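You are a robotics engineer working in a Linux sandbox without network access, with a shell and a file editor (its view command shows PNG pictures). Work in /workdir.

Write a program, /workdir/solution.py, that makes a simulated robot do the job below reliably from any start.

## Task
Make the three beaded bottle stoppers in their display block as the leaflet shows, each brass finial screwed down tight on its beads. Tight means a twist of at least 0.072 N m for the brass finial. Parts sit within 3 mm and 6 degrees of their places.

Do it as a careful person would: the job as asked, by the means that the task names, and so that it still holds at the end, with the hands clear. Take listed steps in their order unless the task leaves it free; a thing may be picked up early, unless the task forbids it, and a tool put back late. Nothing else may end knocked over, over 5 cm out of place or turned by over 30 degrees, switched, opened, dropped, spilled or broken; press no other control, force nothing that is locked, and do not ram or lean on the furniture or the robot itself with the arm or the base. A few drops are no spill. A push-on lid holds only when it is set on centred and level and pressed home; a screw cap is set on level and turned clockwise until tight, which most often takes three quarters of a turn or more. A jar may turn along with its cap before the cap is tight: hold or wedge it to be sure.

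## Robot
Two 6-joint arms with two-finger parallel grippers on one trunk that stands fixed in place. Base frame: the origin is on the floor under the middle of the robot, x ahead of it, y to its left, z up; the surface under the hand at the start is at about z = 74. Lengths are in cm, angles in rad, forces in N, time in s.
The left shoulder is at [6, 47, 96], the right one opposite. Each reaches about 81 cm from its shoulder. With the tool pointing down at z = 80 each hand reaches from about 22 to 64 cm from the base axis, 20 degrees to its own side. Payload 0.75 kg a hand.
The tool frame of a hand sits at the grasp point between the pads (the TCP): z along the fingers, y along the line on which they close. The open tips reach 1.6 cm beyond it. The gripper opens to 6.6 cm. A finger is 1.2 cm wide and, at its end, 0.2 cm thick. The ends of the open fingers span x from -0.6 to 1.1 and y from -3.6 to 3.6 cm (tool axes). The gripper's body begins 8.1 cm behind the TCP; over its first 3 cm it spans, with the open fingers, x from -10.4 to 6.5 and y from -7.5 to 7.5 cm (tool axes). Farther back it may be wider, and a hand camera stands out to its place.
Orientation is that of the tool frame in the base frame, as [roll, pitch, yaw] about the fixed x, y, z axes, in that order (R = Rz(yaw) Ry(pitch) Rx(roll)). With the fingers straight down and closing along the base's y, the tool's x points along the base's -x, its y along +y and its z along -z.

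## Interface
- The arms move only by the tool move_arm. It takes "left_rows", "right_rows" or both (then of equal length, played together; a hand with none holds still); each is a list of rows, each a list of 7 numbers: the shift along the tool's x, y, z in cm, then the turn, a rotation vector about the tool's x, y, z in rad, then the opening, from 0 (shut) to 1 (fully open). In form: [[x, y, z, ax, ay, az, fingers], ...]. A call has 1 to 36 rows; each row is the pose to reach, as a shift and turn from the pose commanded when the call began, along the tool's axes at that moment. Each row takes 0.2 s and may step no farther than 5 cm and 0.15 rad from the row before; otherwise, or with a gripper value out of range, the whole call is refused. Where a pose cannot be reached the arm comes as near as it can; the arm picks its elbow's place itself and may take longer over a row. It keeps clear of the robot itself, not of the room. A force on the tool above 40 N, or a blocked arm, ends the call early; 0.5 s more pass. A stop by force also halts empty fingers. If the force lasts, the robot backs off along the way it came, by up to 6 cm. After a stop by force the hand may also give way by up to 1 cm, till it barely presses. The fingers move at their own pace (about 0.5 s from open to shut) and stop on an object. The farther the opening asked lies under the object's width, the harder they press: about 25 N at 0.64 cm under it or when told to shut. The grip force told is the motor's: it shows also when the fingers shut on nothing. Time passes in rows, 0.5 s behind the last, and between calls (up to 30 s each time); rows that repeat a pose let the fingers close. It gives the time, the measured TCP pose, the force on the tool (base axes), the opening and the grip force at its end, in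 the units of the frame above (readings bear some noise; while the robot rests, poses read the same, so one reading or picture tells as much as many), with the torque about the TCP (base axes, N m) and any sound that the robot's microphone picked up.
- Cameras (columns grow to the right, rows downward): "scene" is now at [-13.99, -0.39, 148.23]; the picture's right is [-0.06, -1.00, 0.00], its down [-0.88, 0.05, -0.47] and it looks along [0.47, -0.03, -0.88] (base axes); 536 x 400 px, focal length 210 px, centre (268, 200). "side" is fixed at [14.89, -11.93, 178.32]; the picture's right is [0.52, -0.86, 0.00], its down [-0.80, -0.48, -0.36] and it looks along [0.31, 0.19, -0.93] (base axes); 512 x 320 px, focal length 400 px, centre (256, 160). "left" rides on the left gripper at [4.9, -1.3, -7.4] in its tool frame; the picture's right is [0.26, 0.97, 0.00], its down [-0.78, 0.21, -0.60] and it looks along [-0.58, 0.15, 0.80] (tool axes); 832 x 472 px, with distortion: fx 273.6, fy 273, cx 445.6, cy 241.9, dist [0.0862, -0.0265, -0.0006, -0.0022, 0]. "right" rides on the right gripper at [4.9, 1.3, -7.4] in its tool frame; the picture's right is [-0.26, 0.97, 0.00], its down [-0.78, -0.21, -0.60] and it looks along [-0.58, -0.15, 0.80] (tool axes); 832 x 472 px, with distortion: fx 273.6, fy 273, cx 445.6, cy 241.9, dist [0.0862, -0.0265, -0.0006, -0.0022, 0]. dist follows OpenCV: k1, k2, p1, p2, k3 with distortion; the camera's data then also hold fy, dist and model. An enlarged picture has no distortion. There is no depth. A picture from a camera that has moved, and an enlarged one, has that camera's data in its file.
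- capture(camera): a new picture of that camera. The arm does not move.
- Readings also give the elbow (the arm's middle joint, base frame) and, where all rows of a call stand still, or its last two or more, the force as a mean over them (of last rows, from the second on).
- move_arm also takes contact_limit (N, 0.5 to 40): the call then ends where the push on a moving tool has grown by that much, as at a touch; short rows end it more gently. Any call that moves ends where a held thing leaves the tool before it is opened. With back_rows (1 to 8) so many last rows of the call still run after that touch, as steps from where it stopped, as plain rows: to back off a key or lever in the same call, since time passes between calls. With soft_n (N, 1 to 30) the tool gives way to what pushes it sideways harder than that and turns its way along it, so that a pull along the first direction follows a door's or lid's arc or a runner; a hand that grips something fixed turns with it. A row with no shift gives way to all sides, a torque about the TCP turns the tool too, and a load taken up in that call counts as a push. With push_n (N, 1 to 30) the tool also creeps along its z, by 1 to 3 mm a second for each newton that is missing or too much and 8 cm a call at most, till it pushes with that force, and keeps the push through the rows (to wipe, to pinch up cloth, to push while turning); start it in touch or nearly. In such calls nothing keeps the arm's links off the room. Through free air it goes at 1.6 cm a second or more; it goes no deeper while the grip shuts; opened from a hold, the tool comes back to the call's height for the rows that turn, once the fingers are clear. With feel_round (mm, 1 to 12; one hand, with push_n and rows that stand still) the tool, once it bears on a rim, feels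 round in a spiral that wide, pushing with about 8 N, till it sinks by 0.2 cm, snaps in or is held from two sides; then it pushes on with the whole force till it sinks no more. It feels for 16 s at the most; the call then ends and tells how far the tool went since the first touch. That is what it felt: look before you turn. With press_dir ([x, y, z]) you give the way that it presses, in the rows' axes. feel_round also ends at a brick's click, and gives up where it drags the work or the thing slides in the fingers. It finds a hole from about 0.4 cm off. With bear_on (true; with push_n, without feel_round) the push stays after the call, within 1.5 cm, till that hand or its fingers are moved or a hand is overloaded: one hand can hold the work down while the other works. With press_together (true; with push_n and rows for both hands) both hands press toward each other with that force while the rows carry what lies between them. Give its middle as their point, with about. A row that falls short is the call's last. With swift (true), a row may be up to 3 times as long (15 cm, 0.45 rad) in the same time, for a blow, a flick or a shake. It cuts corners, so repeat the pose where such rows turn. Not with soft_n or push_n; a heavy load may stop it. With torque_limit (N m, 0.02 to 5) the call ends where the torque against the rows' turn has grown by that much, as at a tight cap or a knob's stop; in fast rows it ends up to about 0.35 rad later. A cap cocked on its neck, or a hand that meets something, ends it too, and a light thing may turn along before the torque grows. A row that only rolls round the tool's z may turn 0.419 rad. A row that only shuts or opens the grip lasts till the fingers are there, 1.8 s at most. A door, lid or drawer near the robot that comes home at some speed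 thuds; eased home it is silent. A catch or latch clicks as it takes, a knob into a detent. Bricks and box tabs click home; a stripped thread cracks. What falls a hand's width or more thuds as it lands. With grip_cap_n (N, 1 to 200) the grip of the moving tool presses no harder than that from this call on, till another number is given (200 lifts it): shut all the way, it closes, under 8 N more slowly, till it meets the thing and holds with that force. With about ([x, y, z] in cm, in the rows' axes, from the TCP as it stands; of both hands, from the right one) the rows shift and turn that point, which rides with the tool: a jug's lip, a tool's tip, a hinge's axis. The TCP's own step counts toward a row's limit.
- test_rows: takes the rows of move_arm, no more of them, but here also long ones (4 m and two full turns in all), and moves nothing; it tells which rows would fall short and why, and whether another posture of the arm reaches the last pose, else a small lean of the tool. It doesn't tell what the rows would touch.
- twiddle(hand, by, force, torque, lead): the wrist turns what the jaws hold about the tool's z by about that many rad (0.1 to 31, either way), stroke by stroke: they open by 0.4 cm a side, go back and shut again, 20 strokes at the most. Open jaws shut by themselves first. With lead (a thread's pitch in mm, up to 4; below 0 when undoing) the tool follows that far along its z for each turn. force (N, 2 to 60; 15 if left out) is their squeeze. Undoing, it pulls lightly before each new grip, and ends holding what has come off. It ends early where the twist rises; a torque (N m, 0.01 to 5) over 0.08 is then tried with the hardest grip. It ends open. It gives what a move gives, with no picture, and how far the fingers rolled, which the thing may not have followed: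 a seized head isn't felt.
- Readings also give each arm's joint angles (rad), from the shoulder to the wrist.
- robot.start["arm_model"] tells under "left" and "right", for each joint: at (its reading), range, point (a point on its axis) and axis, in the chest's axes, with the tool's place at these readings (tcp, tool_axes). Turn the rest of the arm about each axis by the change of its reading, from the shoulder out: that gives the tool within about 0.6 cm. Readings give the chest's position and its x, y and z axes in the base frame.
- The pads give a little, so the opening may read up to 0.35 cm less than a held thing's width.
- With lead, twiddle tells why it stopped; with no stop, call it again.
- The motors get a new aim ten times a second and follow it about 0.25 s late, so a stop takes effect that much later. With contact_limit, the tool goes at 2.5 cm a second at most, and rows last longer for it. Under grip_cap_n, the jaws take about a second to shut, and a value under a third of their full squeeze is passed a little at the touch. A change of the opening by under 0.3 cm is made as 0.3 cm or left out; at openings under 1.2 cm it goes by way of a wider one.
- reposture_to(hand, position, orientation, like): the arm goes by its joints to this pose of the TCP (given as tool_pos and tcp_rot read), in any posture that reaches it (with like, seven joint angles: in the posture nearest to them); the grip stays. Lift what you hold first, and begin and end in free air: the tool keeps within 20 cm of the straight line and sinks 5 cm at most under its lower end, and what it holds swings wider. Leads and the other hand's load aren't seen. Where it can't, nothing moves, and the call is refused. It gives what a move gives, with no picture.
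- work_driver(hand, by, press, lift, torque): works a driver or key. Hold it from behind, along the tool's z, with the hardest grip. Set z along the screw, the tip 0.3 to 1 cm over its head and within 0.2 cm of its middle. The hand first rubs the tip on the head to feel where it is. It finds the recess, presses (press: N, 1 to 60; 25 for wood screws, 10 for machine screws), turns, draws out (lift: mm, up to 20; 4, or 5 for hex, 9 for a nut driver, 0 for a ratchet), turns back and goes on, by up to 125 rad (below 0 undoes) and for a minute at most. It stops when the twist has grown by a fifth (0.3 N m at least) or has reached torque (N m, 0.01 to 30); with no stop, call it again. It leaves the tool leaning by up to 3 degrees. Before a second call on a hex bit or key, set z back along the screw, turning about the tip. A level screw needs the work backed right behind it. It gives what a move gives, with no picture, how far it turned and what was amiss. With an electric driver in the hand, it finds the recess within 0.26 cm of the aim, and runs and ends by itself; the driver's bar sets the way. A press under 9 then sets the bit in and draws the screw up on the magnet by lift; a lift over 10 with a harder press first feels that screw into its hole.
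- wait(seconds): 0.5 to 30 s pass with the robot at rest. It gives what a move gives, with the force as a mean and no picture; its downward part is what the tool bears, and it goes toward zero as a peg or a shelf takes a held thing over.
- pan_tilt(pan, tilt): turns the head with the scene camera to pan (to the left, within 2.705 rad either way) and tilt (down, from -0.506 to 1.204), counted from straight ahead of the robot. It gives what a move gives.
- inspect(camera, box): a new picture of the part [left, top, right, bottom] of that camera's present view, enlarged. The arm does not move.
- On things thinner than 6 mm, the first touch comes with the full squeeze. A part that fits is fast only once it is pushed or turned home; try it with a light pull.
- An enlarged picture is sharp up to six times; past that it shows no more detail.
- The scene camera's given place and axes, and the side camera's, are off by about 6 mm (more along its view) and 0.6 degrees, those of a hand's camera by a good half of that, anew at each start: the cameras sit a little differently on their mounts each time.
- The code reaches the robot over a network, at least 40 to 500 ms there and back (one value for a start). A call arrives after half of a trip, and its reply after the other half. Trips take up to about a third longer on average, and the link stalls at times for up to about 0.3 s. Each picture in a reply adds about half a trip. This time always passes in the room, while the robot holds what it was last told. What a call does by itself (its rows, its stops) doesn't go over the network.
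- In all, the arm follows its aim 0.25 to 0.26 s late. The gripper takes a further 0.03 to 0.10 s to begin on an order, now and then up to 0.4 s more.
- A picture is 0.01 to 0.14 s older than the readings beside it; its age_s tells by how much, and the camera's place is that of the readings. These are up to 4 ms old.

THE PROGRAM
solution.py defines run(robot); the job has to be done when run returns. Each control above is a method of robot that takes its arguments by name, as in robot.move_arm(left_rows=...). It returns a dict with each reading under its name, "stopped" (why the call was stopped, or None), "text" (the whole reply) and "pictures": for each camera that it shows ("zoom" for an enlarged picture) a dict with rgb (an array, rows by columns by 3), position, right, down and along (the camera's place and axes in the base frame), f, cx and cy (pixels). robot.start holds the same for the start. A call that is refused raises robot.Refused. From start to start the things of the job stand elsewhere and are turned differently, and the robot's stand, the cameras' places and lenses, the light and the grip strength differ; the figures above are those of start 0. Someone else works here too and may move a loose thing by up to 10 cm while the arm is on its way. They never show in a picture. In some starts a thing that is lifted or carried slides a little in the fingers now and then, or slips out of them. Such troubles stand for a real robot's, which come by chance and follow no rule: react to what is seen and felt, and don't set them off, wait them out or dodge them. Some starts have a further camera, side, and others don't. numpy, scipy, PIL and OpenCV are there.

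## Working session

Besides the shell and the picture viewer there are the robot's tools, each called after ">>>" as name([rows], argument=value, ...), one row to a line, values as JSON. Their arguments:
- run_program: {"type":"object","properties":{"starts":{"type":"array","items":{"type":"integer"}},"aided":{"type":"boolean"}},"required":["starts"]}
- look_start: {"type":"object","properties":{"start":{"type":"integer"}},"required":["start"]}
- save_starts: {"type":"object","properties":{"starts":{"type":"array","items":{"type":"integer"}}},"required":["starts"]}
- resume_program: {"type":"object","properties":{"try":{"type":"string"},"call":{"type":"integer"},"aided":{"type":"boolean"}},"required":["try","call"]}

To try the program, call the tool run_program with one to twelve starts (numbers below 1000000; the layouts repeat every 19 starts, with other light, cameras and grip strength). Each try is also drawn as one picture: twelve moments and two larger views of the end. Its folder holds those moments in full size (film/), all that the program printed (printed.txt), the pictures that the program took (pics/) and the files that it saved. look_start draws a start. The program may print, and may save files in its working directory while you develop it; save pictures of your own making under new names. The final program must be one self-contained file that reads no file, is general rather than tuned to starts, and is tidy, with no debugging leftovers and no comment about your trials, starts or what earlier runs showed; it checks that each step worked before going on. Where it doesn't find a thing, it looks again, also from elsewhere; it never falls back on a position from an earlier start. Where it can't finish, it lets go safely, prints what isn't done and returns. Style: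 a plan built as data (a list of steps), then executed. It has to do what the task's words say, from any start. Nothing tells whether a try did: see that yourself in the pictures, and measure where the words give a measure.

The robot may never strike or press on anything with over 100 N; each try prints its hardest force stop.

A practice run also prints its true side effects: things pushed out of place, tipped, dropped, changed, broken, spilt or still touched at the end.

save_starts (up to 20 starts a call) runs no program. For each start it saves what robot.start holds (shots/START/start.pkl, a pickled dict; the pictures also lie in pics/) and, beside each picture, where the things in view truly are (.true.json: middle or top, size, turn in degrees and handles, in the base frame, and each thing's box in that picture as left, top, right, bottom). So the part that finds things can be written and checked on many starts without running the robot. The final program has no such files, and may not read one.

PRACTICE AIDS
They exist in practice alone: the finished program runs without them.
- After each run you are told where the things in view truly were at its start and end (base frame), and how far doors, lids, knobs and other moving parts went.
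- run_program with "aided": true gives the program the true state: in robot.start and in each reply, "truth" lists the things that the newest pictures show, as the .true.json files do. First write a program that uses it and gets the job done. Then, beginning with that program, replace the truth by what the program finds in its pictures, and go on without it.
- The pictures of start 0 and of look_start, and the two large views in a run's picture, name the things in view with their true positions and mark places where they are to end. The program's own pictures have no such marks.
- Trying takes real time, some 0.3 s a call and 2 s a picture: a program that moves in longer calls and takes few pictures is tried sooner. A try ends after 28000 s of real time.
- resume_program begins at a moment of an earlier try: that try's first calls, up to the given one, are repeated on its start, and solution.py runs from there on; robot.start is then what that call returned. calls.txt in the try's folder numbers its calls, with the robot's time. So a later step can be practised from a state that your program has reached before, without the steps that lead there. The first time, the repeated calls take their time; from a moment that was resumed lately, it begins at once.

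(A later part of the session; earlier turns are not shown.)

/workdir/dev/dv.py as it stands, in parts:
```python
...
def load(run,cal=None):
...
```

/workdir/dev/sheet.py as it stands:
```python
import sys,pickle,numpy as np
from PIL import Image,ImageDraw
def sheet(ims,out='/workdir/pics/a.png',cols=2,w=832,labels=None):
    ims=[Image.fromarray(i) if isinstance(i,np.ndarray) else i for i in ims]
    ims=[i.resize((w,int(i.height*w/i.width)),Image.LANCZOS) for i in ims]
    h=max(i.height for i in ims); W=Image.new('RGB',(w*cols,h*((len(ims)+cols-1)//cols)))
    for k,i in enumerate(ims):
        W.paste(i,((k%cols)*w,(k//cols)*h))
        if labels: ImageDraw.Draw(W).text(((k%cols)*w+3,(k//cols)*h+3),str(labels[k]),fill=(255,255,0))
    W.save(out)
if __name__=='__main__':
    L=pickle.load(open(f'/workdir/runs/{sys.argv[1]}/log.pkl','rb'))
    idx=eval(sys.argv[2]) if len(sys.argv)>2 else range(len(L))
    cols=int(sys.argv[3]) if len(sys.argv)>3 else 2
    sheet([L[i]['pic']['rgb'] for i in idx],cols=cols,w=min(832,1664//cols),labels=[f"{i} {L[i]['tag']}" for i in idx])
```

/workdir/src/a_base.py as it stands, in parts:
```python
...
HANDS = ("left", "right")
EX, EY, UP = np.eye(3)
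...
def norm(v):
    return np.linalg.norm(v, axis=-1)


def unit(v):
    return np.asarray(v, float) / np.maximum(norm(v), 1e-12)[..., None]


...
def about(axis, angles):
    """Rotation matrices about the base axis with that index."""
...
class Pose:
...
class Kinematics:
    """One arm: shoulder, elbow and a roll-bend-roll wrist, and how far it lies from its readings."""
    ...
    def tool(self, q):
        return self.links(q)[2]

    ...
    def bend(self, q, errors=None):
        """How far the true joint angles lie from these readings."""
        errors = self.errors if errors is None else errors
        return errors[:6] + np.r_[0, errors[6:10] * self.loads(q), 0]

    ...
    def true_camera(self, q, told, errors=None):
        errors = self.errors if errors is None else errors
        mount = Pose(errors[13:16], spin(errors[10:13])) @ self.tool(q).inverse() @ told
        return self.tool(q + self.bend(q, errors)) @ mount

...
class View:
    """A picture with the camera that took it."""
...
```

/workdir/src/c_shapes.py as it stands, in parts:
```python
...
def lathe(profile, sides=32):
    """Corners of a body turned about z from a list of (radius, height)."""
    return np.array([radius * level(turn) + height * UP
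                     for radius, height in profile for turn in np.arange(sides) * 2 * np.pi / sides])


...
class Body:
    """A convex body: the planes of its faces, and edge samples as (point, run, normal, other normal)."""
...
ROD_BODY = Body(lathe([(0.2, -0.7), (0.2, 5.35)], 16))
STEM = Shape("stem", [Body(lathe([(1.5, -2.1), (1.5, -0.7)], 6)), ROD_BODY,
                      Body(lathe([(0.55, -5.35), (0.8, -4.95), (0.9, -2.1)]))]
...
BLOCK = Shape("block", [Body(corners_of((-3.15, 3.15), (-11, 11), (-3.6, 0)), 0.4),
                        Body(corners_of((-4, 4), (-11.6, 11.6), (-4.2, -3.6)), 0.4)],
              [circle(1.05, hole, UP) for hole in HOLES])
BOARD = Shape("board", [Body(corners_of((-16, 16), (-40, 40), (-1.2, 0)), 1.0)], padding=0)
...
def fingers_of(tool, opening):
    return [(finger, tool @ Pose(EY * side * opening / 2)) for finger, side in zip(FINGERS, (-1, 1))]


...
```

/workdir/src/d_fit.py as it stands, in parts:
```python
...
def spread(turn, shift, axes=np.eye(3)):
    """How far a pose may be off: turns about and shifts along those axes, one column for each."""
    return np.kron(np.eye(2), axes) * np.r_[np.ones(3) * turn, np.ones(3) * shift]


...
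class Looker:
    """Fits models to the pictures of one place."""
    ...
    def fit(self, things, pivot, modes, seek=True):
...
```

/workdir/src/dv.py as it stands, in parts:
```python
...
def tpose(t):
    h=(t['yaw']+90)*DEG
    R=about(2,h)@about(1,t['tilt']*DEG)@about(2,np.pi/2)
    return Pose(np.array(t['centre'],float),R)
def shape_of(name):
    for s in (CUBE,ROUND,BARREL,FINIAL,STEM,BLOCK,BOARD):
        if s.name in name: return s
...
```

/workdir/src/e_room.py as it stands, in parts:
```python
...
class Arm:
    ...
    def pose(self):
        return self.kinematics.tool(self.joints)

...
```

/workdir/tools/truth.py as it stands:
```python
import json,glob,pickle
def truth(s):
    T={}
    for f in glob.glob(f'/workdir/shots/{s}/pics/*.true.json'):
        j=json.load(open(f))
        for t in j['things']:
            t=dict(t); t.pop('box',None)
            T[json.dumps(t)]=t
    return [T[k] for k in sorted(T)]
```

>>> run_program(starts=[19,20,28,31,36,26], aided=true)

```text
start 19: the program ran to its end; ended at 441 s after 183 calls; force stops 0; side effects: none; picture: runs/022_start19/film.png
truly, at the start (base frame, cm): stopper stem middle [52.1, -18.0, 76.5], turned -90.0 degrees; teal cube bead middle [32.1, 32.4, 76.1], turned 151.0 degrees; white round bead middle [39.4, 18.5, 76.1], turned -56.0 degrees; pink barrel bead middle [55.5, 20.2, 76.1], turned 123.0 degrees; stopper stem middle [52.1, -24.2, 76.5], turned -90.0 degrees; purple cube bead middle [40.5, 1.8, 76.1], turned -173.0 degrees; yellow round bead middle [57.6, 32.7, 76.1], turned 1.0 degrees; teal barrel bead middle [46.0, 31.0, 76.1], turned 95.0 degrees; stopper stem middle [52.1, -30.4, 76.5], turned -90.0 degrees; pink cube bead middle [27.6,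 13.9, 74.9], turned -50.0 degrees; blue round bead middle [38.1, 13.8, 76.1], turned 145.0 degrees; white barrel bead middle [27.6, 35.5, 74.8], turned 45.0 degrees; brass finial middle [42.0, -17.7, 76.1], turned -150.0 degrees; brass finial middle [30.5, -6.0, 76.1], turned 142.0 degrees; brass finial middle [57.3, -13.5, 76.1], turned 31.0 degrees; beige project board middle [45.5, 1.0, 75.1], turned -90.0 degrees
truly, at the end (base frame, cm): stopper stem middle [52.1, -18.0, 76.5], turned -90.0 degrees; teal cube bead middle [32.1, 32.4, 76.1], turned 151.0 degrees; white round bead middle [39.4, 18.5, 76.1], turned -56.0 degrees; pink barrel bead middle [55.5, 20.2, 76.1], turned 123.0 degrees; stopper stem middle [52.1, -24.2, 76.5], turned -90.0 degrees; purple cube bead middle [40.5, 1.8, 76.1], turned -173.0 degrees; yellow round bead middle [57.6, 32.7, 76.1], turned 1.0 degrees; teal barrel bead middle [46.0, 31.0, 76.1], turned 95.0 degrees; stopper stem middle [52.1, -30.4, 76.5], turned -90.0 degrees; pink cube bead middle [27.6, 13.9, 74.9], turned -50.0 degrees; blue round bead middle [38.1, 13.8, 76.1], turned 145.0 degrees; white barrel bead middle [27.6, 35.5, 74.8], turned 45.0 degrees; brass finial middle [42.0, -17.7, 76.1], turned -150.0 degrees; brass finial middle [30.5, -6.0, 76.1], turned 142.0 degrees; brass finial middle [57.3, -13.5, 76.1], turned 31.0 degrees; display block middle [52.0, 1.0, 77.3], turned -90.0 degrees
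01 -1.24 -0.57  1.91  2.12 -2.65]
left (34, 12, 102, 25, 5) 50.1 [ 0.09 -0.1  -0.07] [-0.81  1.95 -4.5   1.68  4.85 -1.94]
left (30, 4, 92, -10, 15) 52.9 [0.3  0.07 0.05] [ 1.04  1.24 -3.61  2.86  2.33 -1.42]
left (26, 10, 96, -55, -10) 56.2 [-0.01  0.03 -0.16] [ 1.39  1.6  -2.19  2.2   1.03 -1.59]
left (32, 18, 98, -20, 0) 58.9 [-0.14 -0.21  0.11] [ 0.56  1.1  -2.85 -0.52  0.77 -1.27]
right (30, 36, 92, -15, -20) 64.6 [ 0.05  0.04 -0.04] [-0.46 -0.91 -0.32 -0.89  0.66 -1.81]
right (32, 42, 96, -5, -25) 66.8 [-0.08  0.06 -0.16] [ 0.44  0.77  0.35 -0.82  0.87  0.63]
right (42, 54, 92, 20, -25) 69.5 [-0.2   0.03 -0.02] [ 0.14 -1.77  4.54 -0.53 -1.41 -2.09]
right (48, 50, 94, 45, -25) 71.9 [ 0.1   0.   -0.02] [-0.03  0.13  1.93  0.23  0.19 -2.06]
right (49, 48, 95, 30, 15) 74.8 [ 0.03 -0.05  0.09] [ 0.03 -0.39  1.77 -1.03  0.04 -0.73]
right (44, 49, 97, -50, -25) 79.3 [-0.05  0.05  0.02] [ 0.85 -0.44  1.94 -1.65  0.93  0.94]
right (38, 26, 96, -75, 10) 82.7 [0.13 0.03 0.12] [ 0.31  0.23 -0.32 -1.33  2.13  0.32]
right (46, 20, 92, -60, 40) 85.3 [ 0.05 -0.06 -0.03] [-0.09  0.18  0.56  0.55  0.52  0.07]
right (40, 10, 94, -50, 30) 88.5 [ 0.07 -0.08  0.05] [-1.32 -0.63  1.56  2.77 -0.83 -1.61]
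right (42, 4, 97, -45, 20) 90.8 [ 0.15 -0.    0.11] [-1.97  1.43 -3.45  2.62  3.53 -3.18]
right (36, 0, 95, -20, 60) 94.5 [0.03 0.07 0.19] [-1.76  1.24 -4.99  3.    4.57 -5.12]
right (44, 14, 99, -30, 50) 97.4 [-0.26 -0.01 -0.02] [-1.59 -1.31 -0.62  2.72  0.05 -3.9 ]
right (44, 26, 100, -15, 25) 99.9 [-0.15 -0.1   0.17] [-1.76 -4.29  1.21  3.13  0.23 -5.16]
right (28, 22, 90, 10, 25) 103.1 [0.15 0.03 0.04] [-2.43 -3.43 -0.03  1.77  0.61 -4.12]
right (34, 12, 102, 25, 5) 105.9 [ 0.04  0.01 -0.13] [-2.29 -3.04  0.96  0.97 -0.85 -1.47]
right (30, 4, 92, -10, 15) 108.6 [ 0.05  0.1  -0.15] [-2.11 -0.31 -1.7   0.57  0.59 -0.4 ]
right (26, 10, 96, -55, -10) 111.9 [-0.08 -0.08 -0.12] [-1.39 -0.85  0.63 -0.4  -0.57  0.88]
right (32, 18, 98, -20, 0) 114.6 [-0.16  0.15 -0.  ] [ 0.01 -1.18  1.07  0.74 -1.26  1.5 ]
407 [  0.   0.   0.   0.   0.   0.  32.  44.  68. 105.  82.  81.  33.  35.  39. 125.  17.  75.   5.   5.   1.   0.   0.   1.  28.  86. 108. 111. 146. 188. 134.  16.  23. 177.  17. 127.] 21.873309685
[-0.81  0.48 -0.3   1.4  -0.01  1.87 -0.03  0.    0.18  0.03  0.02 -0.34  0.03] [0.01 0.08 0.37]
[-0.34  0.26 -0.12 -0.07  1.15  2.49 -0.1   0.12 -0.06 -0.03 -0.09 -0.13  0.04] [ 0.06 -0.24 -0.18]
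cube 9 192.6
round 9 247.9
barrel 9 303.1
finial 9 360.2
stem 9 412.2
block 5 440.6

start 20: the program ran to its end; ended at 391 s after 183 calls; force stops 0; side effects: none; picture: runs/022_start20/film.png
truly, at the start (base frame, cm): stopper stem middle [52.1, -8.0, 76.5], turned -90.0 degrees; teal cube bead middle [55.6, 47.0, 76.1], turned 34.0 degrees; white round bead middle [43.2, 46.3, 76.1], turned -75.0 degrees; pink barrel bead middle [35.1, 13.1, 76.1], turned -33.0 degrees; stopper stem middle [52.1, -14.2, 76.5], turned -90.0 degrees; purple cube bead middle [51.5, 27.2, 76.1], turned -86.0 degrees; yellow round bead middle [59.0, 10.7, 76.1], turned -2.0 degrees; teal barrel bead middle [48.5, 46.5, 76.1], turned -120.0 degrees; stopper stem middle [52.1, -20.4, 76.5], turned -90.0 degrees; pink cube bead middle [60.4, 30.2, 76.1], turned 26.0 degrees; blue round bead middle [28.6, 53.3, 75.1], turned 125.0 degrees; white barrel bead middle [50.4, 33.8, 76.1], turned 13.0 degrees; brass finial middle [54.1, -25.9, 76.1], turned 45.0 degrees; brass finial middle [41.4, 6.2, 76.1], turned 14.0 degrees; brass finial middle [29.6, 12.0, 76.1], turned 93.0 degrees; beige project board middle [45.5, 11.0, 75.1], turned -90.0 degrees
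truly, at the end (base frame, cm): stopper stem middle [52.1, -8.0, 76.5], turned -90.0 degrees; teal cube bead middle [55.6, 47.0, 76.1], turned 34.0 degrees; white round bead middle [43.2, 46.3, 76.1], turned -75.0 degrees; pink barrel bead middle [35.1, 13.1, 76.1], turned -33.0 degrees; stopper stem middle [52.1, -14.2, 76.5], turned -90.0 degrees; purple cube bead middle [51.5, 27.2, 76.1], turned -86.0 degrees; yellow round bead middle [59.0, 10.7, 76.1], turned -2.0 degrees; teal barrel bead middle [48.5, 46.5, 76.1], turned -120.0 degrees; stopper stem middle [52.1, -20.4, 76.5], turned -90.0 degrees; pink cube bead middle [60.4, 30.2, 76.1], turned 26.0 degrees; blue round bead middle [28.6, 53.3, 75.1], turned 125.0 degrees; white barrel bead middle [50.4, 33.8, 76.1], turned 13.0 degrees; brass finial middle [54.1, -25.9, 76.1], turned 45.0 degrees; brass finial middle [41.4, 6.2, 76.1], turned 14.0 degrees; brass finial middle [29.6, 12.0, 76.1], turned 93.0 degrees; display block middle [52.0, 11.0, 77.3], turned -90.0 degrees
-0.05 -2.91  1.14 -0.49 -0.73  1.46]
left (34, 12, 102, 25, 5) 40.0 [ 0.09  0.13 -0.06] [ 1.34 -3.02  1.97 -0.99 -0.84  2.2 ]
left (30, 4, 92, -10, 15) 42.1 [ 0.22  0.04 -0.06] [ 2.68 -2.16  1.43 -0.31 -1.41  2.42]
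left (26, 10, 96, -55, -10) 44.9 [-0.1   0.03 -0.1 ] [ 1.2  -1.05  1.17  1.52  0.22  1.02]
left (32, 18, 98, -20, 0) 47.0 [-0.17 -0.07  0.06] [ 0.38 -1.89  1.56  0.04  0.69  1.77]
right (30, 36, 92, -15, -20) 52.0 [-0.1   0.13 -0.16] [-3.87 -1.5   0.83  0.64  0.61 -4.47]
right (32, 42, 96, -5, -25) 53.5 [-0.12  0.09 -0.11] [-3.39 -1.4   2.44  1.91 -0.02 -2.35]
right (42, 54, 92, 20, -25) 55.6 [-0.    0.13 -0.03] [-1.31 -1.07  2.43  0.31  0.32 -1.05]
right (48, 50, 94, 45, -25) 57.4 [-0.1   0.07 -0.06] [-1.   -2.23  5.13  0.51 -1.2  -2.13]
right (49, 48, 95, 30, 15) 59.7 [0.22 0.09 0.23] [-0.07 -2.59  3.31 -0.3  -2.23 -0.4 ]
right (44, 49, 97, -50, -25) 63.6 [-0.03  0.02 -0.1 ] [ 0.55 -0.59  2.36 -1.14 -0.06  0.39]
right (38, 26, 96, -75, 10) 66.3 [ 0.19 -0.02 -0.05] [-1.18  0.1   2.38  0.55 -2.55 -1.59]
right (46, 20, 92, -60, 40) 68.4 [0.14 0.02 0.03] [-1.98  0.99  1.54  4.31 -2.76 -3.49]
right (40, 10, 94, -50, 30) 70.9 [-0.06  0.03 -0.15] [-0.82  1.24  3.3   1.44 -5.49 -0.25]
right (42, 4, 97, -45, 20) 72.6 [0.01 0.05 0.1 ] [-1.    2.31  0.12  2.55 -2.45 -1.6 ]
right (36, 0, 95, -20, 60) 75.8 [ 0.03 -0.04  0.2 ] [-0.79  1.2   1.19 -1.31 -1.42  1.19]
right (44, 14, 99, -30, 50) 78.1 [0.04 0.08 0.22] [-1.35  0.58 -0.53  6.02 -1.61 -7.51]
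right (44, 26, 100, -15, 25) 80.0 [-0.16  0.01 -0.18] [ 0.35 -0.68  3.52  2.95 -4.79 -2.51]
right (28, 22, 90, 10, 25) 82.5 [-0.01  0.1   0.12] [ 2.7  -1.2   3.56 -1.09 -4.24  2.65]
right (34, 12, 102, 25, 5) 84.6 [ 0.17 -0.24 -0.02] [ 0.27 -0.72  3.02 -0.52 -2.11  2.2 ]
right (30, 4, 92, -10, 15) 86.8 [-0.05  0.13  0.04] [ 1.09 -1.02  3.25 -1.07 -3.91  1.89]
right (26, 10, 96, -55, -10) 89.5 [ 0.13 -0.12  0.03] [-0.08 -1.2   3.24 -1.62 -3.12 -0.39]
right (32, 18, 98, -20, 0) 91.6 [ 0.03 -0.04  0.21] [-0.66 -3.24  3.44 -1.32 -3.42  0.19]
377 [  6.   3.   0.   0.   2.   0.   9.  69.  87. 114. 114. 120.  78.  78.  48. 151.   4.  90.   6.   5.   2.   2.   0.   1.  27.  74.  82.  82. 119. 114.  68.   0.   6. 109.  11. 105.] 22.16403252
[ 0.03  0.51 -0.46  1.36  2.23  1.86 -0.02  0.07  0.13  0.04 -0.28  0.3   0.03] [-0.19  0.43 -0.02]
[ 0.07  0.12  0.18  1.41 -0.57 -3.96  0.06 -0.36 -0.13  0.05 -0.08 -0.08 -0.07] [-0.29  0.27  0.23]
cube 9 164.0
round 9 214.5
barrel 9 265.5
finial 9 315.8
stem 8 361.2
block 6 391.0

start 28: the program ran to its end; ended at 386 s after 185 calls; force stops 0; side effects: none; picture: runs/022_start28/film.png
truly, at the start (base frame, cm): stopper stem middle [47.1, -23.0, 76.5], turned -90.0 degrees; teal cube bead middle [44.1, 38.1, 74.9], turned -175.0 degrees; white round bead middle [36.8, -13.3, 76.1], turned 47.0 degrees; pink barrel bead middle [54.7, 7.0, 76.1], turned 147.0 degrees; stopper stem middle [47.1, -29.2, 76.5], turned -90.0 degrees; purple cube bead middle [27.2, 12.5, 76.1], turned -105.0 degrees; yellow round bead middle [32.7, 3.4, 76.1], turned 81.0 degrees; teal barrel bead middle [27.2, 22.8, 76.1], turned -17.0 degrees; stopper stem middle [47.1, -35.4, 76.5], turned -90.0 degrees; pink cube bead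 middle [32.2, 11.4, 76.1], turned -145.0 degrees; blue round bead middle [26.6, 7.8, 76.1], turned 104.0 degrees; white barrel bead middle [31.1, 38.0, 74.8], turned 5.0 degrees; brass finial middle [31.4, -33.8, 76.1], turned -105.0 degrees; brass finial middle [42.3, -18.8, 76.1], turned 103.0 degrees; beige project board middle [40.5, -4.0, 75.1], turned -90.0 degrees; display block middle [47.0, -4.0, 77.3], turned -90.0 degrees
truly, at the end (base frame, cm): stopper stem middle [47.1, -23.0, 76.5], turned -90.0 degrees; teal cube bead middle [44.1, 38.1, 74.9], turned -175.0 degrees; white round bead middle [36.8, -13.3, 76.1], turned 47.0 degrees; pink barrel bead middle [54.7, 7.0, 76.1], turned 147.0 degrees; stopper stem middle [47.1, -29.2, 76.5], turned -90.0 degrees; purple cube bead middle [27.2, 12.5, 76.1], turned -105.0 degrees; yellow round bead middle [32.7, 3.4, 76.1], turned 81.0 degrees; teal barrel bead middle [35.2, 17.4, 76.1], turned -27.0 degrees; stopper stem middle [47.1, -35.4, 76.5], turned -90.0 degrees; pink cube bead middle [32.2, 11.4, 76.1], turned -145.0 degrees; blue round bead middle [26.6, 7.8, 76.1], turned 104.0 degrees; white barrel bead middle [31.1, 38.0, 74.8], turned 5.0 degrees; brass finial middle [31.4, -33.8, 76.1], turned -105.0 degrees; brass finial middle [42.3, -18.8, 76.1], turned 103.0 degrees; display block middle [47.0, -4.0, 77.3], turned -90.0 degrees; beige project board middle [40.5, -4.0, 75.1], turned -90.0 degrees
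0.03  0.08] [-0.8  -5.79  8.82 -0.48 -3.67 -1.24]
left (26, 10, 96, -55, -10) 44.4 [ 0.07 -0.11  0.11] [-1.19 -3.6   4.26  0.48  0.05 -2.28]
left (32, 18, 98, -20, 0) 46.5 [-0.08 -0.11  0.08] [-1.98 -4.27  4.19 -0.33 -0.43 -2.38]
right (30, 36, 92, -15, -20) 51.4 [-0.16 -0.28  0.17] [-1.69 -2.24  2.53 -1.19 -0.49 -1.46]
right (32, 42, 96, -5, -25) 52.9 [ 0.1  -0.05  0.21] [-2.7  -3.1   0.57 -1.01  1.04 -1.23]
right (42, 54, 92, 20, -25) 55.0 [-0.15  0.12 -0.24] [-1.28 -3.03  3.81 -2.16 -0.97 -0.03]
right (48, 50, 94, 45, -25) 56.8 [ 0.05  0.09 -0.03] [-0.86 -2.46  3.36 -1.31 -1.08  0.37]
right (49, 48, 95, 30, 15) 59.0 [-0.04  0.06  0.1 ] [-0.   -3.45  3.58 -2.16 -0.53  0.54]
right (44, 49, 97, -50, -25) 63.0 [ 0.    0.07 -0.07] [ 0.57 -2.46  3.17 -2.04  0.12 -0.06]
right (38, 26, 96, -75, 10) 65.8 [0.19 0.03 0.14] [-1.19 -2.88  2.41  0.52 -1.59 -0.86]
right (46, 20, 92, -60, 40) 67.9 [ 0.1   0.05 -0.07] [-0.72 -1.48  0.97 -1.38 -2.26  2.61]
right (40, 10, 94, -50, 30) 70.4 [-0.04  0.1  -0.18] [-0.22  0.18  0.52 -0.58 -2.59  1.43]
right (42, 4, 97, -45, 20) 72.1 [-0.03  0.02 -0.12] [-0.15  1.74 -1.12 -0.06 -0.47  0.  ]
right (36, 0, 95, -20, 60) 75.2 [ 0.13 -0.01  0.24] [-0.98  0.6  -1.26 -1.77 -0.86 -0.65]
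right (44, 14, 99, -30, 50) 77.6 [-0.08  0.22  0.12] [ 0.25  0.56 -2.03 -1.5  -1.72 -0.73]
right (44, 26, 100, -15, 25) 79.5 [-0.13 -0.03 -0.12] [ 0.7   0.2  -0.52 -1.72 -1.45 -0.43]
right (28, 22, 90, 10, 25) 82.0 [ 0.05  0.01 -0.03] [ 0.56  1.47 -1.62 -1.88 -0.37  1.19]
right (34, 12, 102, 25, 5) 84.1 [-0.03 -0.17  0.05] [-0.21  0.39 -0.63 -1.49  0.91 -0.75]
right (30, 4, 92, -10, 15) 86.2 [0.04 0.07 0.29] [ 0.01 -0.61 -2.34 -2.11  2.32 -1.48]
right (26, 10, 96, -55, -10) 89.0 [-0.04 -0.13 -0.22] [-0.55  0.87 -1.59 -1.4   3.72 -0.85]
right (32, 18, 98, -20, 0) 91.1 [-0.21  0.14  0.03] [ 0.49 -0.91  0.42  1.    1.47  0.88]
284 [  0.   0.   0.   0.   0.   0.  18.  34.  92. 115.  72.  56.   0.   0.   6.  25.   8.  16.   0.   4.   0.   2.   3.  14.  37.  58.  41.  40.  30.  56.  89. 107. 124.  52.  27.  39.] 15.684849177
[-0.12  0.64 -0.41  0.67  2.18  2.52 -0.19 -0.   -0.    0.04  0.24  0.08  0.04] [-0.13 -0.04 -0.17]
[ 1.27  0.48  0.16 -2.3   0.07 -1.03 -0.03 -0.25 -0.18 -0.02  0.13  0.1  -0.02] [ 0.08  0.33 -0.03]
cube 9 157.6
round 9 209.2
   [call 135] ["left hand out of reach, approached as far as the arm can: row 32 (row 32: the arm would meet the robot's body; short by 0.6 cm and 0.0 rad)"]
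barrel 9 261.7
finial 9 311.6
stem 9 358.0
block 6 385.4

start 31: the program ran to its end; ended at 388 s after 172 calls; force stops 0; side effects: none; picture: runs/022_start31/film.png
truly, at the start (base frame, cm): stopper stem middle [52.1, 2.0, 76.5], turned -90.0 degrees; teal cube bead middle [27.7, 28.8, 74.9], turned 49.0 degrees; white round bead middle [43.3, 27.9, 76.1], turned -51.0 degrees; pink barrel bead middle [60.3, 36.7, 76.1], turned 180.0 degrees; stopper stem middle [52.1, -4.2, 76.5], turned -90.0 degrees; purple cube bead middle [43.8, 62.3, 74.9], turned 1.0 degrees; yellow round bead middle [42.6, 22.7, 76.1], turned 78.0 degrees; teal barrel bead middle [40.4, 62.4, 74.9], turned -21.0 degrees; stopper stem middle [52.1, -10.4, 76.5], turned -90.0 degrees; pink cube bead middle [60.6, 17.0, 76.1], turned 166.0 degrees; blue round bead middle [51.9, 57.7, 76.1], turned 100.0 degrees; white barrel bead middle [60.8, 46.4, 76.1], turned 6.0 degrees; brass finial middle [31.2, -4.8, 76.1], turned 169.0 degrees; brass finial middle [44.2, 7.2, 76.1], turned 96.0 degrees; brass finial middle [31.8, -9.4, 76.1], turned -168.0 degrees; display block middle [52.0, 21.0, 77.3], turned -90.0 degrees
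truly, at the end (base frame, cm): stopper stem middle [52.1, 2.0, 76.5], turned -90.0 degrees; teal cube bead middle [27.7, 28.8, 74.9], turned 49.0 degrees; white round bead middle [43.3, 27.9, 76.1], turned -51.0 degrees; pink barrel bead middle [60.3, 36.7, 76.1], turned 180.0 degrees; stopper stem middle [52.1, -4.2, 76.5], turned -90.0 degrees; purple cube bead middle [43.8, 62.3, 74.9], turned 1.0 degrees; yellow round bead middle [42.6, 22.7, 76.1], turned 78.0 degrees; teal barrel bead middle [40.4, 62.4, 74.9], turned -21.0 degrees; stopper stem middle [52.1, -10.4, 76.5], turned -90.0 degrees; pink cube bead middle [60.6, 17.0, 76.1], turned 166.0 degrees; blue round bead middle [51.9, 57.7, 76.1], turned 100.0 degrees; white barrel bead middle [60.8, 46.4, 76.1], turned 6.0 degrees; brass finial middle [31.2, -4.8, 76.1], turned 169.0 degrees; brass finial middle [44.2, 7.2, 76.1], turned 96.0 degrees; brass finial middle [31.8, -9.4, 76.1], turned -168.0 degrees; display block middle [52.0, 21.0, 77.3], turned -90.0 degrees
  0.  ] [-0.43 -1.14  0.11  2.71  0.41 -2.43]
left (34, 12, 102, 25, 5) 45.5 [ 0.01 -0.04 -0.13] [-0.33 -0.19  0.18  2.21 -0.05 -1.25]
left (30, 4, 92, -10, 15) 48.0 [ 0.   -0.05  0.07] [-0.76 -1.11  1.11  3.24 -1.87 -2.15]
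left (26, 10, 96, -55, -10) 51.1 [ 0.01  0.14 -0.09] [-0.2   0.29  0.44  3.4   1.12 -2.17]
left (32, 18, 98, -20, 0) 53.7 [ 0.01 -0.15  0.12] [-0.65  0.02 -0.65  2.62  0.49 -2.97]
right (30, 36, 92, -15, -20) 59.0 [-0.09  0.04 -0.1 ] [ 1.27  0.44 -0.38  0.14  1.35  0.12]
right (32, 42, 96, -5, -25) 61.0 [-0.1   0.08 -0.11] [1.53 1.66 0.25 1.47 1.98 1.41]
right (42, 54, 92, 20, -25) 63.4 [-0.06  0.03  0.08] [2.1  1.   0.46 0.7  3.   0.79]
right (48, 50, 94, 45, -25) 65.5 [-0.04 -0.05  0.06] [ 1.11 -0.44  2.1   1.79  1.81  0.56]
right (49, 48, 95, 30, 15) 68.2 [ 0.12 -0.07  0.05] [ 0.74 -0.24  1.49  1.03  0.6  -0.12]
right (44, 49, 97, -50, -25) 72.4 [-0.12  0.02  0.  ] [ 1.16 -0.75  2.6   0.79  1.38  0.39]
right (38, 26, 96, -75, 10) 75.5 [ 0.11 -0.03  0.  ] [ 0.18 -1.86  4.32  1.55 -2.47  0.26]
right (46, 20, 92, -60, 40) 78.0 [0.05 0.05 0.02] [ 0.02 -1.27  3.55  3.12 -2.02 -0.25]
right (40, 10, 94, -50, 30) 80.9 [0.11 0.05 0.09] [-0.27 -1.03  2.49  2.98 -2.47  1.14]
right (42, 4, 97, -45, 20) 83.0 [0.05 0.04 0.  ] [-0.   -0.62  1.98  1.88 -2.99  2.61]
right (36, 0, 95, -20, 60) 86.5 [ 0.16 -0.08  0.14] [-0.58 -0.8   2.05 -1.13 -1.42  2.02]
right (44, 14, 99, -30, 50) 89.2 [0.04 0.05 0.2 ] [-1.09 -1.4   0.36  5.81 -0.98 -5.82]
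right (44, 26, 100, -15, 25) 91.5 [-0.03 -0.03 -0.1 ] [ 0.28 -0.76  0.61  1.83 -0.09 -0.76]
right (28, 22, 90, 10, 25) 94.4 [-0.1   0.05 -0.04] [ 1.17 -0.73  0.96  2.43 -0.5  -0.84]
right (34, 12, 102, 25, 5) 96.9 [ 0.1  -0.11 -0.03] [ 0.13 -0.58  1.1   2.21 -0.18  0.16]
right (30, 4, 92, -10, 15) 99.3 [ 0.14  0.03 -0.03] [-0.44  0.51 -0.19  1.48 -0.08 -0.77]
right (26, 10, 96, -55, -10) 102.4 [-0.05 -0.04 -0.06] [ 0.01 -0.12  1.47  0.97 -1.23 -0.44]
right (32, 18, 98, -20, 0) 104.9 [-0.04 -0.04  0.08] [ 0.12 -0.4   0.89  0.8   0.51  0.94]
298 [  3.   0.   1.   0.   1.   1.   3.  10.   9.   4.  29.  35.  28.   8.  34.  51.  11.  56.   4.   6.   4.   2.   1.   4.  73. 129. 163. 130. 122. 151.   1.   5.   9. 113.  16.  87.] 16.863678593
[-1.49  0.62 -0.49  3.33 -0.71 -2.45 -0.16 -0.02  0.03 -0.06 -0.17  0.11 -0.04] [ 0.16  0.02 -0.32]
[-1.07  0.06 -0.29  2.11  0.93  1.05 -0.04  0.03  0.04 -0.07  0.09 -0.11  0.02] [ 0.04 -0.07 -0.35]
cube 5 148.9
round 9 202.1
barrel 8 252.9
finial 9 307.9
stem 6 338.1
block 8 387.3

start 36: the program ran to its end; ended at 390 s after 183 calls; force stops 0; side effects: none; picture: runs/022_start36/film.png
truly, at the start (base frame, cm): stopper stem middle [52.1, -18.0, 76.5], turned -90.0 degrees; teal cube bead middle [29.8, 6.7, 76.1], turned -155.0 degrees; white round bead middle [60.7, 33.8, 76.1], turned 5.0 degrees; pink barrel bead middle [45.8, 36.4, 76.1], turned -26.0 degrees; stopper stem middle [52.1, -24.2, 76.5], turned -90.0 degrees; purple cube bead middle [47.9, 29.0, 76.1], turned -89.0 degrees; yellow round bead middle [35.1, 16.9, 76.1], turned -22.0 degrees; teal barrel bead middle [31.8, 12.9, 76.1], turned 126.0 degrees; stopper stem middle [52.1, -30.4, 76.5], turned -90.0 degrees; pink cube bead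 middle [42.2, 9.1, 76.1], turned -23.0 degrees; blue round bead middle [60.1, 17.7, 76.1], turned -140.0 degrees; white barrel bead middle [53.4, 39.0, 76.1], turned -145.0 degrees; brass finial middle [54.7, -35.6, 76.1], turned -5.0 degrees; brass finial middle [43.0, -35.6, 76.1], turned -46.0 degrees; brass finial middle [46.1, -39.9, 74.8], turned -170.0 degrees; beige project board middle [45.5, 1.0, 75.1], turned -90.0 degrees
truly, at the end (base frame, cm): stopper stem middle [52.1, -18.0, 76.5], turned -90.0 degrees; teal cube bead middle [29.8, 6.7, 76.1], turned -155.0 degrees; white round bead middle [60.7, 33.8, 76.1], turned 5.0 degrees; pink barrel bead middle [45.8, 36.4, 76.1], turned -26.0 degrees; stopper stem middle [52.1, -24.2, 76.5], turned -90.0 degrees; purple cube bead middle [47.9, 29.0, 76.1], turned -89.0 degrees; yellow round bead middle [36.0, 8.0, 76.1], turned -58.0 degrees; teal barrel bead middle [31.8, 12.9, 76.1], turned 126.0 degrees; stopper stem middle [52.1, -30.4, 76.5], turned -90.0 degrees; pink cube bead middle [42.2, 9.1, 76.1], turned -23.0 degrees; blue round bead middle [60.1, 17.7, 76.1], turned -140.0 degrees; white barrel bead middle [53.4, 39.0, 76.1], turned -145.0 degrees; brass finial middle [54.7, -35.6, 76.1], turned -5.0 degrees; brass finial middle [43.0, -35.6, 76.1], turned -46.0 degrees; brass finial middle [46.1, -39.9, 74.8], turned -170.0 degrees; display block middle [52.0, 1.0, 77.3], turned -90.0 degrees
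 0.04] [-0.68 -2.21  1.08  0.79 -0.61 -0.67]
left (34, 12, 102, 25, 5) 40.3 [ 0.18  0.03 -0.11] [ 0.53 -0.89  0.42  0.93 -1.08 -0.83]
left (30, 4, 92, -10, 15) 42.5 [0.09 0.02 0.06] [ 0.97 -1.03  0.03  1.48 -0.86  1.13]
left (26, 10, 96, -55, -10) 45.2 [-0.05  0.07 -0.04] [ 1.21 -0.65  0.14  0.79  0.52  1.53]
left (32, 18, 98, -20, 0) 47.4 [-0.12 -0.01 -0.01] [ 0.27 -2.4   2.59  0.95 -1.68  0.01]
right (30, 36, 92, -15, -20) 52.5 [-0.11  0.17 -0.1 ] [ 1.8  -2.67  1.65  0.25  1.02  0.58]
right (32, 42, 96, -5, -25) 54.0 [ 0.    0.08 -0.05] [ 1.75 -1.14  0.91  1.7   1.99  2.25]
right (42, 54, 92, 20, -25) 56.2 [-0.01 -0.01  0.05] [ 1.88 -0.62 -0.21  1.26  3.81  2.21]
right (48, 50, 94, 45, -25) 58.0 [-0.08 -0.12 -0.08] [ 1.05 -1.43  1.95  0.61  2.21  2.27]
right (49, 48, 95, 30, 15) 60.4 [ 0.08 -0.1   0.11] [-0.14 -2.33  2.12  1.31  0.43 -0.71]
right (44, 49, 97, -50, -25) 64.4 [-0.1  -0.02 -0.11] [ 0.15 -2.    3.49  0.55  0.61 -1.61]
right (38, 26, 96, -75, 10) 67.2 [ 0.31  0.22 -0.03] [ 0.16  0.72  0.7   1.46 -1.85 -1.44]
right (46, 20, 92, -60, 40) 69.4 [0.05 0.06 0.15] [ 0.19 -0.26  1.71  6.73 -3.98 -3.98]
right (40, 10, 94, -50, 30) 72.0 [ 0.04 -0.24 -0.11] [-0.95 -1.27  4.55  5.99 -5.72 -3.54]
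right (42, 4, 97, -45, 20) 73.8 [ 0.02 -0.09 -0.02] [-1.11 -0.74  3.51  5.11 -3.38 -3.9 ]
right (36, 0, 95, -20, 60) 77.0 [-0.06  0.11  0.29] [-0.21 -1.97  4.03  0.51 -3.14 -0.84]
right (44, 14, 99, -30, 50) 79.4 [0.04 0.01 0.25] [-0.2  -3.07  2.95  1.29 -2.17 -2.93]
right (44, 26, 100, -15, 25) 81.4 [-0.11 -0.08 -0.08] [-0.45 -3.53  3.99  1.92 -1.21 -1.96]
right (28, 22, 90, 10, 25) 84.0 [0.02 0.17 0.11] [ 0.83 -3.02  2.17  0.97 -0.06 -0.74]
right (34, 12, 102, 25, 5) 86.2 [-0.1  -0.08 -0.18] [ 0.96 -3.4   4.79  1.26 -0.73  1.91]
right (30, 4, 92, -10, 15) 88.3 [0.02 0.22 0.02] [ 1.81 -2.96  4.25 -0.02 -3.46  2.64]
right (26, 10, 96, -55, -10) 91.2 [ 0.02 -0.19 -0.13] [ 1.12 -2.87  5.94 -0.47 -2.89  1.82]
right (32, 18, 98, -20, 0) 93.3 [0.07 0.11 0.15] [ 1.48 -3.    4.3  -0.81 -2.93  2.45]
568 [  0.   0.   0.   0.   0.   0.  29.  75. 144. 174. 180. 120.  68.   5.   2. 170.   9.  49.   2.   2.   0.   0.   0.   0.  46. 156. 153. 161. 136. 171. 179. 150. 178. 206.  16. 162.] 18.814756786
[-0.14  0.41 -0.83  2.36  2.43 -0.35  0.05 -0.14 -0.   -0.14  0.16 -0.17 -0.01] [-0.48 -0.17  0.05]
[ 0.77  0.12 -0.7  -0.44 -0.19  3.05 -0.09 -0.01  0.03  0.06 -0.38  0.31  0.05] [0.02 0.15 0.43]
cube 9 162.8
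round 9 214.3
barrel 9 265.5
finial 9 317.6
stem 9 364.0
block 5 389.5

start 26: the program ran to its end; ended at 461 s after 183 calls; force stops 0; side effects: none; picture: runs/022_start26/film.png
truly, at the start (base frame, cm): stopper stem middle [52.1, -18.0, 76.5], turned -90.0 degrees; teal cube bead middle [49.3, 34.1, 76.1], turned -126.0 degrees; white round bead middle [35.2, 26.3, 76.1], turned -117.0 degrees; pink barrel bead middle [39.1, 37.5, 76.1], turned 121.0 degrees; stopper stem middle [52.1, -24.2, 76.5], turned -90.0 degrees; purple cube bead middle [29.6, 3.7, 76.1], turned 143.0 degrees; yellow round bead middle [35.5, -9.6, 76.1], turned -1.0 degrees; teal barrel bead middle [51.1, 44.1, 74.8], turned 50.0 degrees; stopper stem middle [52.1, -30.4, 76.5], turned -90.0 degrees; pink cube bead middle [53.7, 16.5, 76.1], turned -98.0 degrees; blue round bead middle [32.4, 18.3, 76.1], turned -41.0 degrees; white barrel bead middle [59.6, 36.9, 76.1], turned 18.0 degrees; brass finial middle [37.3, -33.6, 76.1], turned -33.0 degrees; brass finial middle [60.0, -29.8, 76.1], turned -18.0 degrees; brass finial middle [45.7, -37.0, 76.1], turned -104.0 degrees; beige project board middle [45.5, 1.0, 75.1], turned -90.0 degrees
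truly, at the end (base frame, cm): stopper stem middle [52.1, -18.0, 76.5], turned -90.0 degrees; teal cube bead middle [49.3, 34.1, 76.1], turned -126.0 degrees; white round bead middle [35.2, 26.3, 76.1], turned -117.0 degrees; pink barrel bead middle [39.1, 37.5, 76.1], turned 121.0 degrees; stopper stem middle [52.1, -24.2, 76.5], turned -90.0 degrees; purple cube bead middle [29.6, 3.7, 76.1], turned 143.0 degrees; yellow round bead middle [35.5, -9.6, 76.1], turned -1.0 degrees; teal barrel bead middle [51.1, 44.1, 74.8], turned 50.0 degrees; stopper stem middle [52.1, -30.4, 76.5], turned -90.0 degrees; pink cube bead middle [53.7, 16.5, 76.1], turned -98.0 degrees; blue round bead middle [32.4, 18.3, 76.1], turned -41.0 degrees; white barrel bead middle [59.6, 36.9, 76.1], turned 18.0 degrees; brass finial middle [37.3, -33.6, 76.1], turned -33.0 degrees; brass finial middle [60.0, -29.8, 76.1], turned -18.0 degrees; brass finial middle [45.7, -37.0, 76.1], turned -104.0 degrees; display block middle [52.0, 1.0, 77.3], turned -90.0 degrees
04 -0.12 -1.3   0.9   3.56]
left (34, 12, 102, 25, 5) 54.4 [-0.03 -0.04 -0.27] [ 0.3  -1.22  1.82 -1.03 -1.08  0.48]
left (30, 4, 92, -10, 15) 57.4 [ 0.08  0.05 -0.2 ] [ 0.66  0.23  1.91 -0.13 -1.28 -0.94]
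left (26, 10, 96, -55, -10) 61.1 [-0.01  0.08  0.08] [ 0.58 -0.44  2.05  0.55 -0.15  0.1 ]
left (32, 18, 98, -20, 0) 64.1 [-0.03  0.09 -0.02] [ 1.32 -2.13  4.55 -0.25 -2.17 -0.22]
right (30, 36, 92, -15, -20) 70.3 [-0.14  0.21 -0.32] [-6.08  1.57  0.83  0.55 -0.74 -4.06]
right (32, 42, 96, -5, -25) 72.7 [0.   0.17 0.01] [-4.37  1.9   0.33  1.22 -0.49 -1.41]
right (42, 54, 92, 20, -25) 75.8 [0.17 0.07 0.12] [-2.38  3.99 -4.22 -0.56  3.35 -1.3 ]
right (48, 50, 94, 45, -25) 78.4 [-0.03  0.28  0.19] [-0.59  1.73 -2.87  0.44  2.9  -0.36]
right (49, 48, 95, 30, 15) 81.7 [0.03 0.04 0.14] [-0.23 -0.01 -1.79  0.1   0.84 -0.59]
right (44, 49, 97, -50, -25) 86.5 [-0.18  0.04 -0.06] [ 0.4  -1.02  0.79 -0.08  0.72 -1.18]
right (38, 26, 96, -75, 10) 90.2 [ 0.01  0.03 -0.01] [ 1.25 -1.32  1.27 -1.4  -0.57  1.45]
right (46, 20, 92, -60, 40) 93.2 [0.07 0.17 0.07] [ 2.77 -1.22  1.06  0.05 -3.68  2.86]
right (40, 10, 94, -50, 30) 96.7 [ 0.08 -0.12  0.03] [ 1.96 -0.49 -1.62 -1.05  1.52  5.2 ]
right (42, 4, 97, -45, 20) 99.4 [ 0.08 -0.02 -0.24] [ 1.33  2.04 -3.54 -0.49  3.3   3.79]
right (36, 0, 95, -20, 60) 103.4 [ 0.07 -0.24  0.36] [ 0.73 -1.59 -1.06 -1.74  4.26  2.28]
right (44, 14, 99, -30, 50) 106.7 [-0.1   0.08 -0.  ] [ 1.16 -2.07 -0.1  -1.41  2.52  1.45]
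right (44, 26, 100, -15, 25) 109.5 [-0.01 -0.15 -0.12] [ 0.23 -2.66  2.1  -1.76  0.85  1.6 ]
right (28, 22, 90, 10, 25) 113.1 [ 0.02  0.1  -0.17] [ 0.95 -0.02  1.48 -3.2   0.07  3.33]
right (34, 12, 102, 25, 5) 116.1 [-0.09 -0.11 -0.28] [ 0.78 -1.3   6.61 -2.72 -3.19  2.69]
right (30, 4, 92, -10, 15) 119.2 [ 0.17 -0.01 -0.19] [-0.13 -1.4   9.47 -3.98 -8.53  3.99]
right (26, 10, 96, -55, -10) 122.8 [ 0.03 -0.06  0.28] [-1.46 -1.39  6.33 -2.14 -3.67  0.11]
right (32, 18, 98, -20, 0) 125.9 [-0.05  0.25  0.33] [-0.03 -1.37  2.34 -1.34 -0.9   0.84]
426 [  0.   0.   0.   0.   0.   0.  15.  40.  77. 101.  82.  76.  30.   0.   0.  90.   0.  34.   3.   7.   6.   4.   0.   5.  29. 129. 120. 139. 115. 135. 144. 110. 126. 154.  11. 137.] 15.005463581
[ 1.61 -0.49  0.19 -3.51  1.93  1.42  0.13 -0.11 -0.27 -0.06  0.23 -0.05  0.03] [ 0.13 -0.25 -0.47]
[ 1.19 -0.12 -0.18 -1.8  -0.82 -1.34 -0.01  0.2  -0.02 -0.09 -0.14 -0.37 -0.02] [-0.27 -0.13  0.18]
cube 9 200.2
round 9 258.5
barrel 9 316.4
finial 9 375.7
stem 9 430.1
block 5 460.3
```

```bash
cd /workdir/src; cat >> dv.py <<'E'
from PIL import Image
class Run:
    def __init__(s,name):
        s.dir=f'/workdir/runs/{name}'; d=pickle.load(open(s.dir+'/spy.pkl','rb')); s.log,s.events=d['log'],d['events']; s.start=s.log[0][2]
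        s.K={h:Kinematics(s.start['arm_model'][h],np.array(s.start['chest position'])) for h in HANDS}
        s.ve={e[1]:e for e in s.events if e[0]=='view'}; s.off=d.get('offset',0)
        for e in s.ve.values(): s.K[e[2]].errors=e[4]
        s.seed=int(name.split('start')[1])
    def view(s,n,final=True):
        _,_,h,q,err,op,tag=s.ve[n]; (key,p),=s.log[n][2]['pictures'].items()
        f=f'{s.dir}/pics/{n:03d}_{key}.png'
        if not os.path.exists(f): f=f'{s.dir}/pics/{n+s.off:03d}_{key}.png'
        v=View(dict(p,rgb=np.array(Image.open(f).convert('RGB'))),h); v.joints,v.call,v.tag,v.opening=q,n,tag,op
        s.place(v,None if final else err); v.truth=s.log[n][2].get('truth'); return v
    def place(s,v,err=None):
        K=s.K[v.camera]; v.pose=K.true_camera(v.joints,v.told,err); v.tool=K.tool(v.joints+K.bend(v.joints,err)); v.screens=fingers_of(v.tool,v.opening)
    def views(s,f): return [s.view(n) for n,e in s.ve.items() if f(e[6])]
def rest_pose(t):
    P=tpose(t); S=shape_of(t['name'])
    if S is BLOCK: P=Pose(P.p+2.1*UP)
    if S is BOARD: P=Pose(P.p+.1*UP)
    return S,P
E
cat > env.py <<'E'
import glob
for f in sorted(glob.glob('/workdir/src/[a-j]_*.py'))+['/workdir/src/dv.py']: exec(compile(open(f).read(),f,'exec'))
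E
python3 - <<'E'
s=open('/workdir/src/c_shapes.py').read()
s=s.replace("Body(lathe([(1.5, -2.1), (1.5, -0.7)], 6))","Body(lathe([(1.5, -2.1), (1.5, -0.7)], 6) @ about(2, np.pi / 6))")
open('/workdir/src/c_shapes.py','w').write(s)
E
cat > t5.py <<'E'
exec(open('/workdir/src/env.py').read())
for name in sorted(os.listdir('/workdir/runs')):
    if not name.startswith('022'): continue
    r=Run(name); print(name)
    if '28' in name:
        print([r.log[135][2][k] for k in ('left_tool_pos','left_tcp_rot','left_joint angles')],r.log[135][2]['text'][-400:])
    for k in ('cube','round','barrel','finial','stem','block'):
        V=r.views(lambda t:t[0]=='close' and k in t[1]['name']); S,P=rest_pose(V[0].tag[1])
        L=Looker(V,P.p,S.radius+1); f=L.fit([(S,P)],P.p,spread(.03,.3)); Q=f.motion@P
        D=[];Z=[]
        for v in V:
            l=Looker([v],Q.p,S.radius+1); g=l.fit([(S,Q)],Q.p,spread(.02,.2)); d=g.motion.place(Q.p)-Q.p; u=unit(Q.p-v.pose.p)
            D.append(norm(d-u*(d@u))); Z.append(d@u/norm(Q.p-v.pose.p)*100)
        print(' ',k,v.camera,'%.2f'%f.score,Q.p-P.p,'lateral mm',np.round(np.array(D)*10,1),'range %',np.round(Z,1))
E
python3 t5.py
```

```text
022_start19Traceback (most recent call last):
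  File "/workdir/src/t5.py", line 8, in <module>
    V=r.views(lambda t:t[0]=='close' and k in t[1]['name']); S,P=rest_pose(V[0].tag[1])
  File "/workdir/src/dv.py", line 57, in views
    def views(s,f): return [s.view(n) for n,e in s.ve.items() if f(e[6])]
                            ~~~~~~^^^
  File "/workdir/src/dv.py", line 53, in view
    v=View(dict(p,rgb=np.array(Image.open(f).convert('RGB'))),h); v.joints,v.call,v.tag,v.opening=q,n,tag,op
                               ~~~~~~~~~~^^^
    fp = builtins.open(filename, "rb")
FileNotFoundError: [Errno 2] No such file or directory: '/workdir/runs/022_start19/pics/079_zoom.png'
```

```bash
cd /workdir; ls runs/022_start19/pics | grep png | tr '\n' ' '; sed -n 70,84p runs/022_start19/calls.txt; du -sh runs/022_start19
```

```text
000_left.png 000_right.png 000_scene.png 000_side.png 006_left.png 008_left.png 011_left.png 013_left.png 016_left.png 019_left.png 021_left.png 024_left.png 026_left.png 029_left.png 031_left.png 034_left.png 036_left.png 039_left.png 041_left.png 044_left.png 046_left.png 049_left.png 053_right.png 055_right.png 057_right.png 060_right.png 062_right.png 065_right.png 068_right.png 070_right.png 073_right.png 075_right.png 078_right.png 080_right.png 083_right.png 085_right.png 088_right.png 090_right.png 093_right.png 095_right.png 099_zoom.png 101_zoom.png 104_zoom.png 106_zoom.png 108_zoom.png 111_zoom.png 115_zoom.png 118_zoom.png 120_zoom.png 123_zoom.png 125_zoom.png 127_zoom.png 130_zoom.png 132_zoom.png 134_zoom.png 138_zoom.png 141_zoom.png 143_zoom.png 146_zoom.png 148_zoom.png 150_zoom.png 152_zoom.png 155_zoom.png 157_zoom.png 161_zoom.png 163_zoom.png 166_zoom.png 169_zoom.png 171_zoom.png 174_zoom.png 176_zoom.png 178_zoom.png 180_zoom.png 184_zoom.png 186_zoom.png 188_zoom.png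 191_zoom.png 193_zoom.png 195_zoom.png 197_zoom.png 199_zoom.png 202_zoom.png 204_zoom.png 206_zoom.png 209_zoom.png 212_zoom.png 214_zoom.png 216_zoom.png 219_zoom.png 221_zoom.png 70 106.2 s capture
71 108.6 s move_arm
72 108.9 s capture
73 111.9 s move_arm
74 112.3 s capture
75 114.6 s move_arm
76 115.0 s capture
77 139.7 s move_arm
78 143.5 s move_arm
79 143.9 s inspect
80 146.6 s move_arm
81 146.9 s inspect
82 151.3 s move_arm
83 151.6 s inspect
84 156.1 s move_arm
48M	runs/022_start19
```

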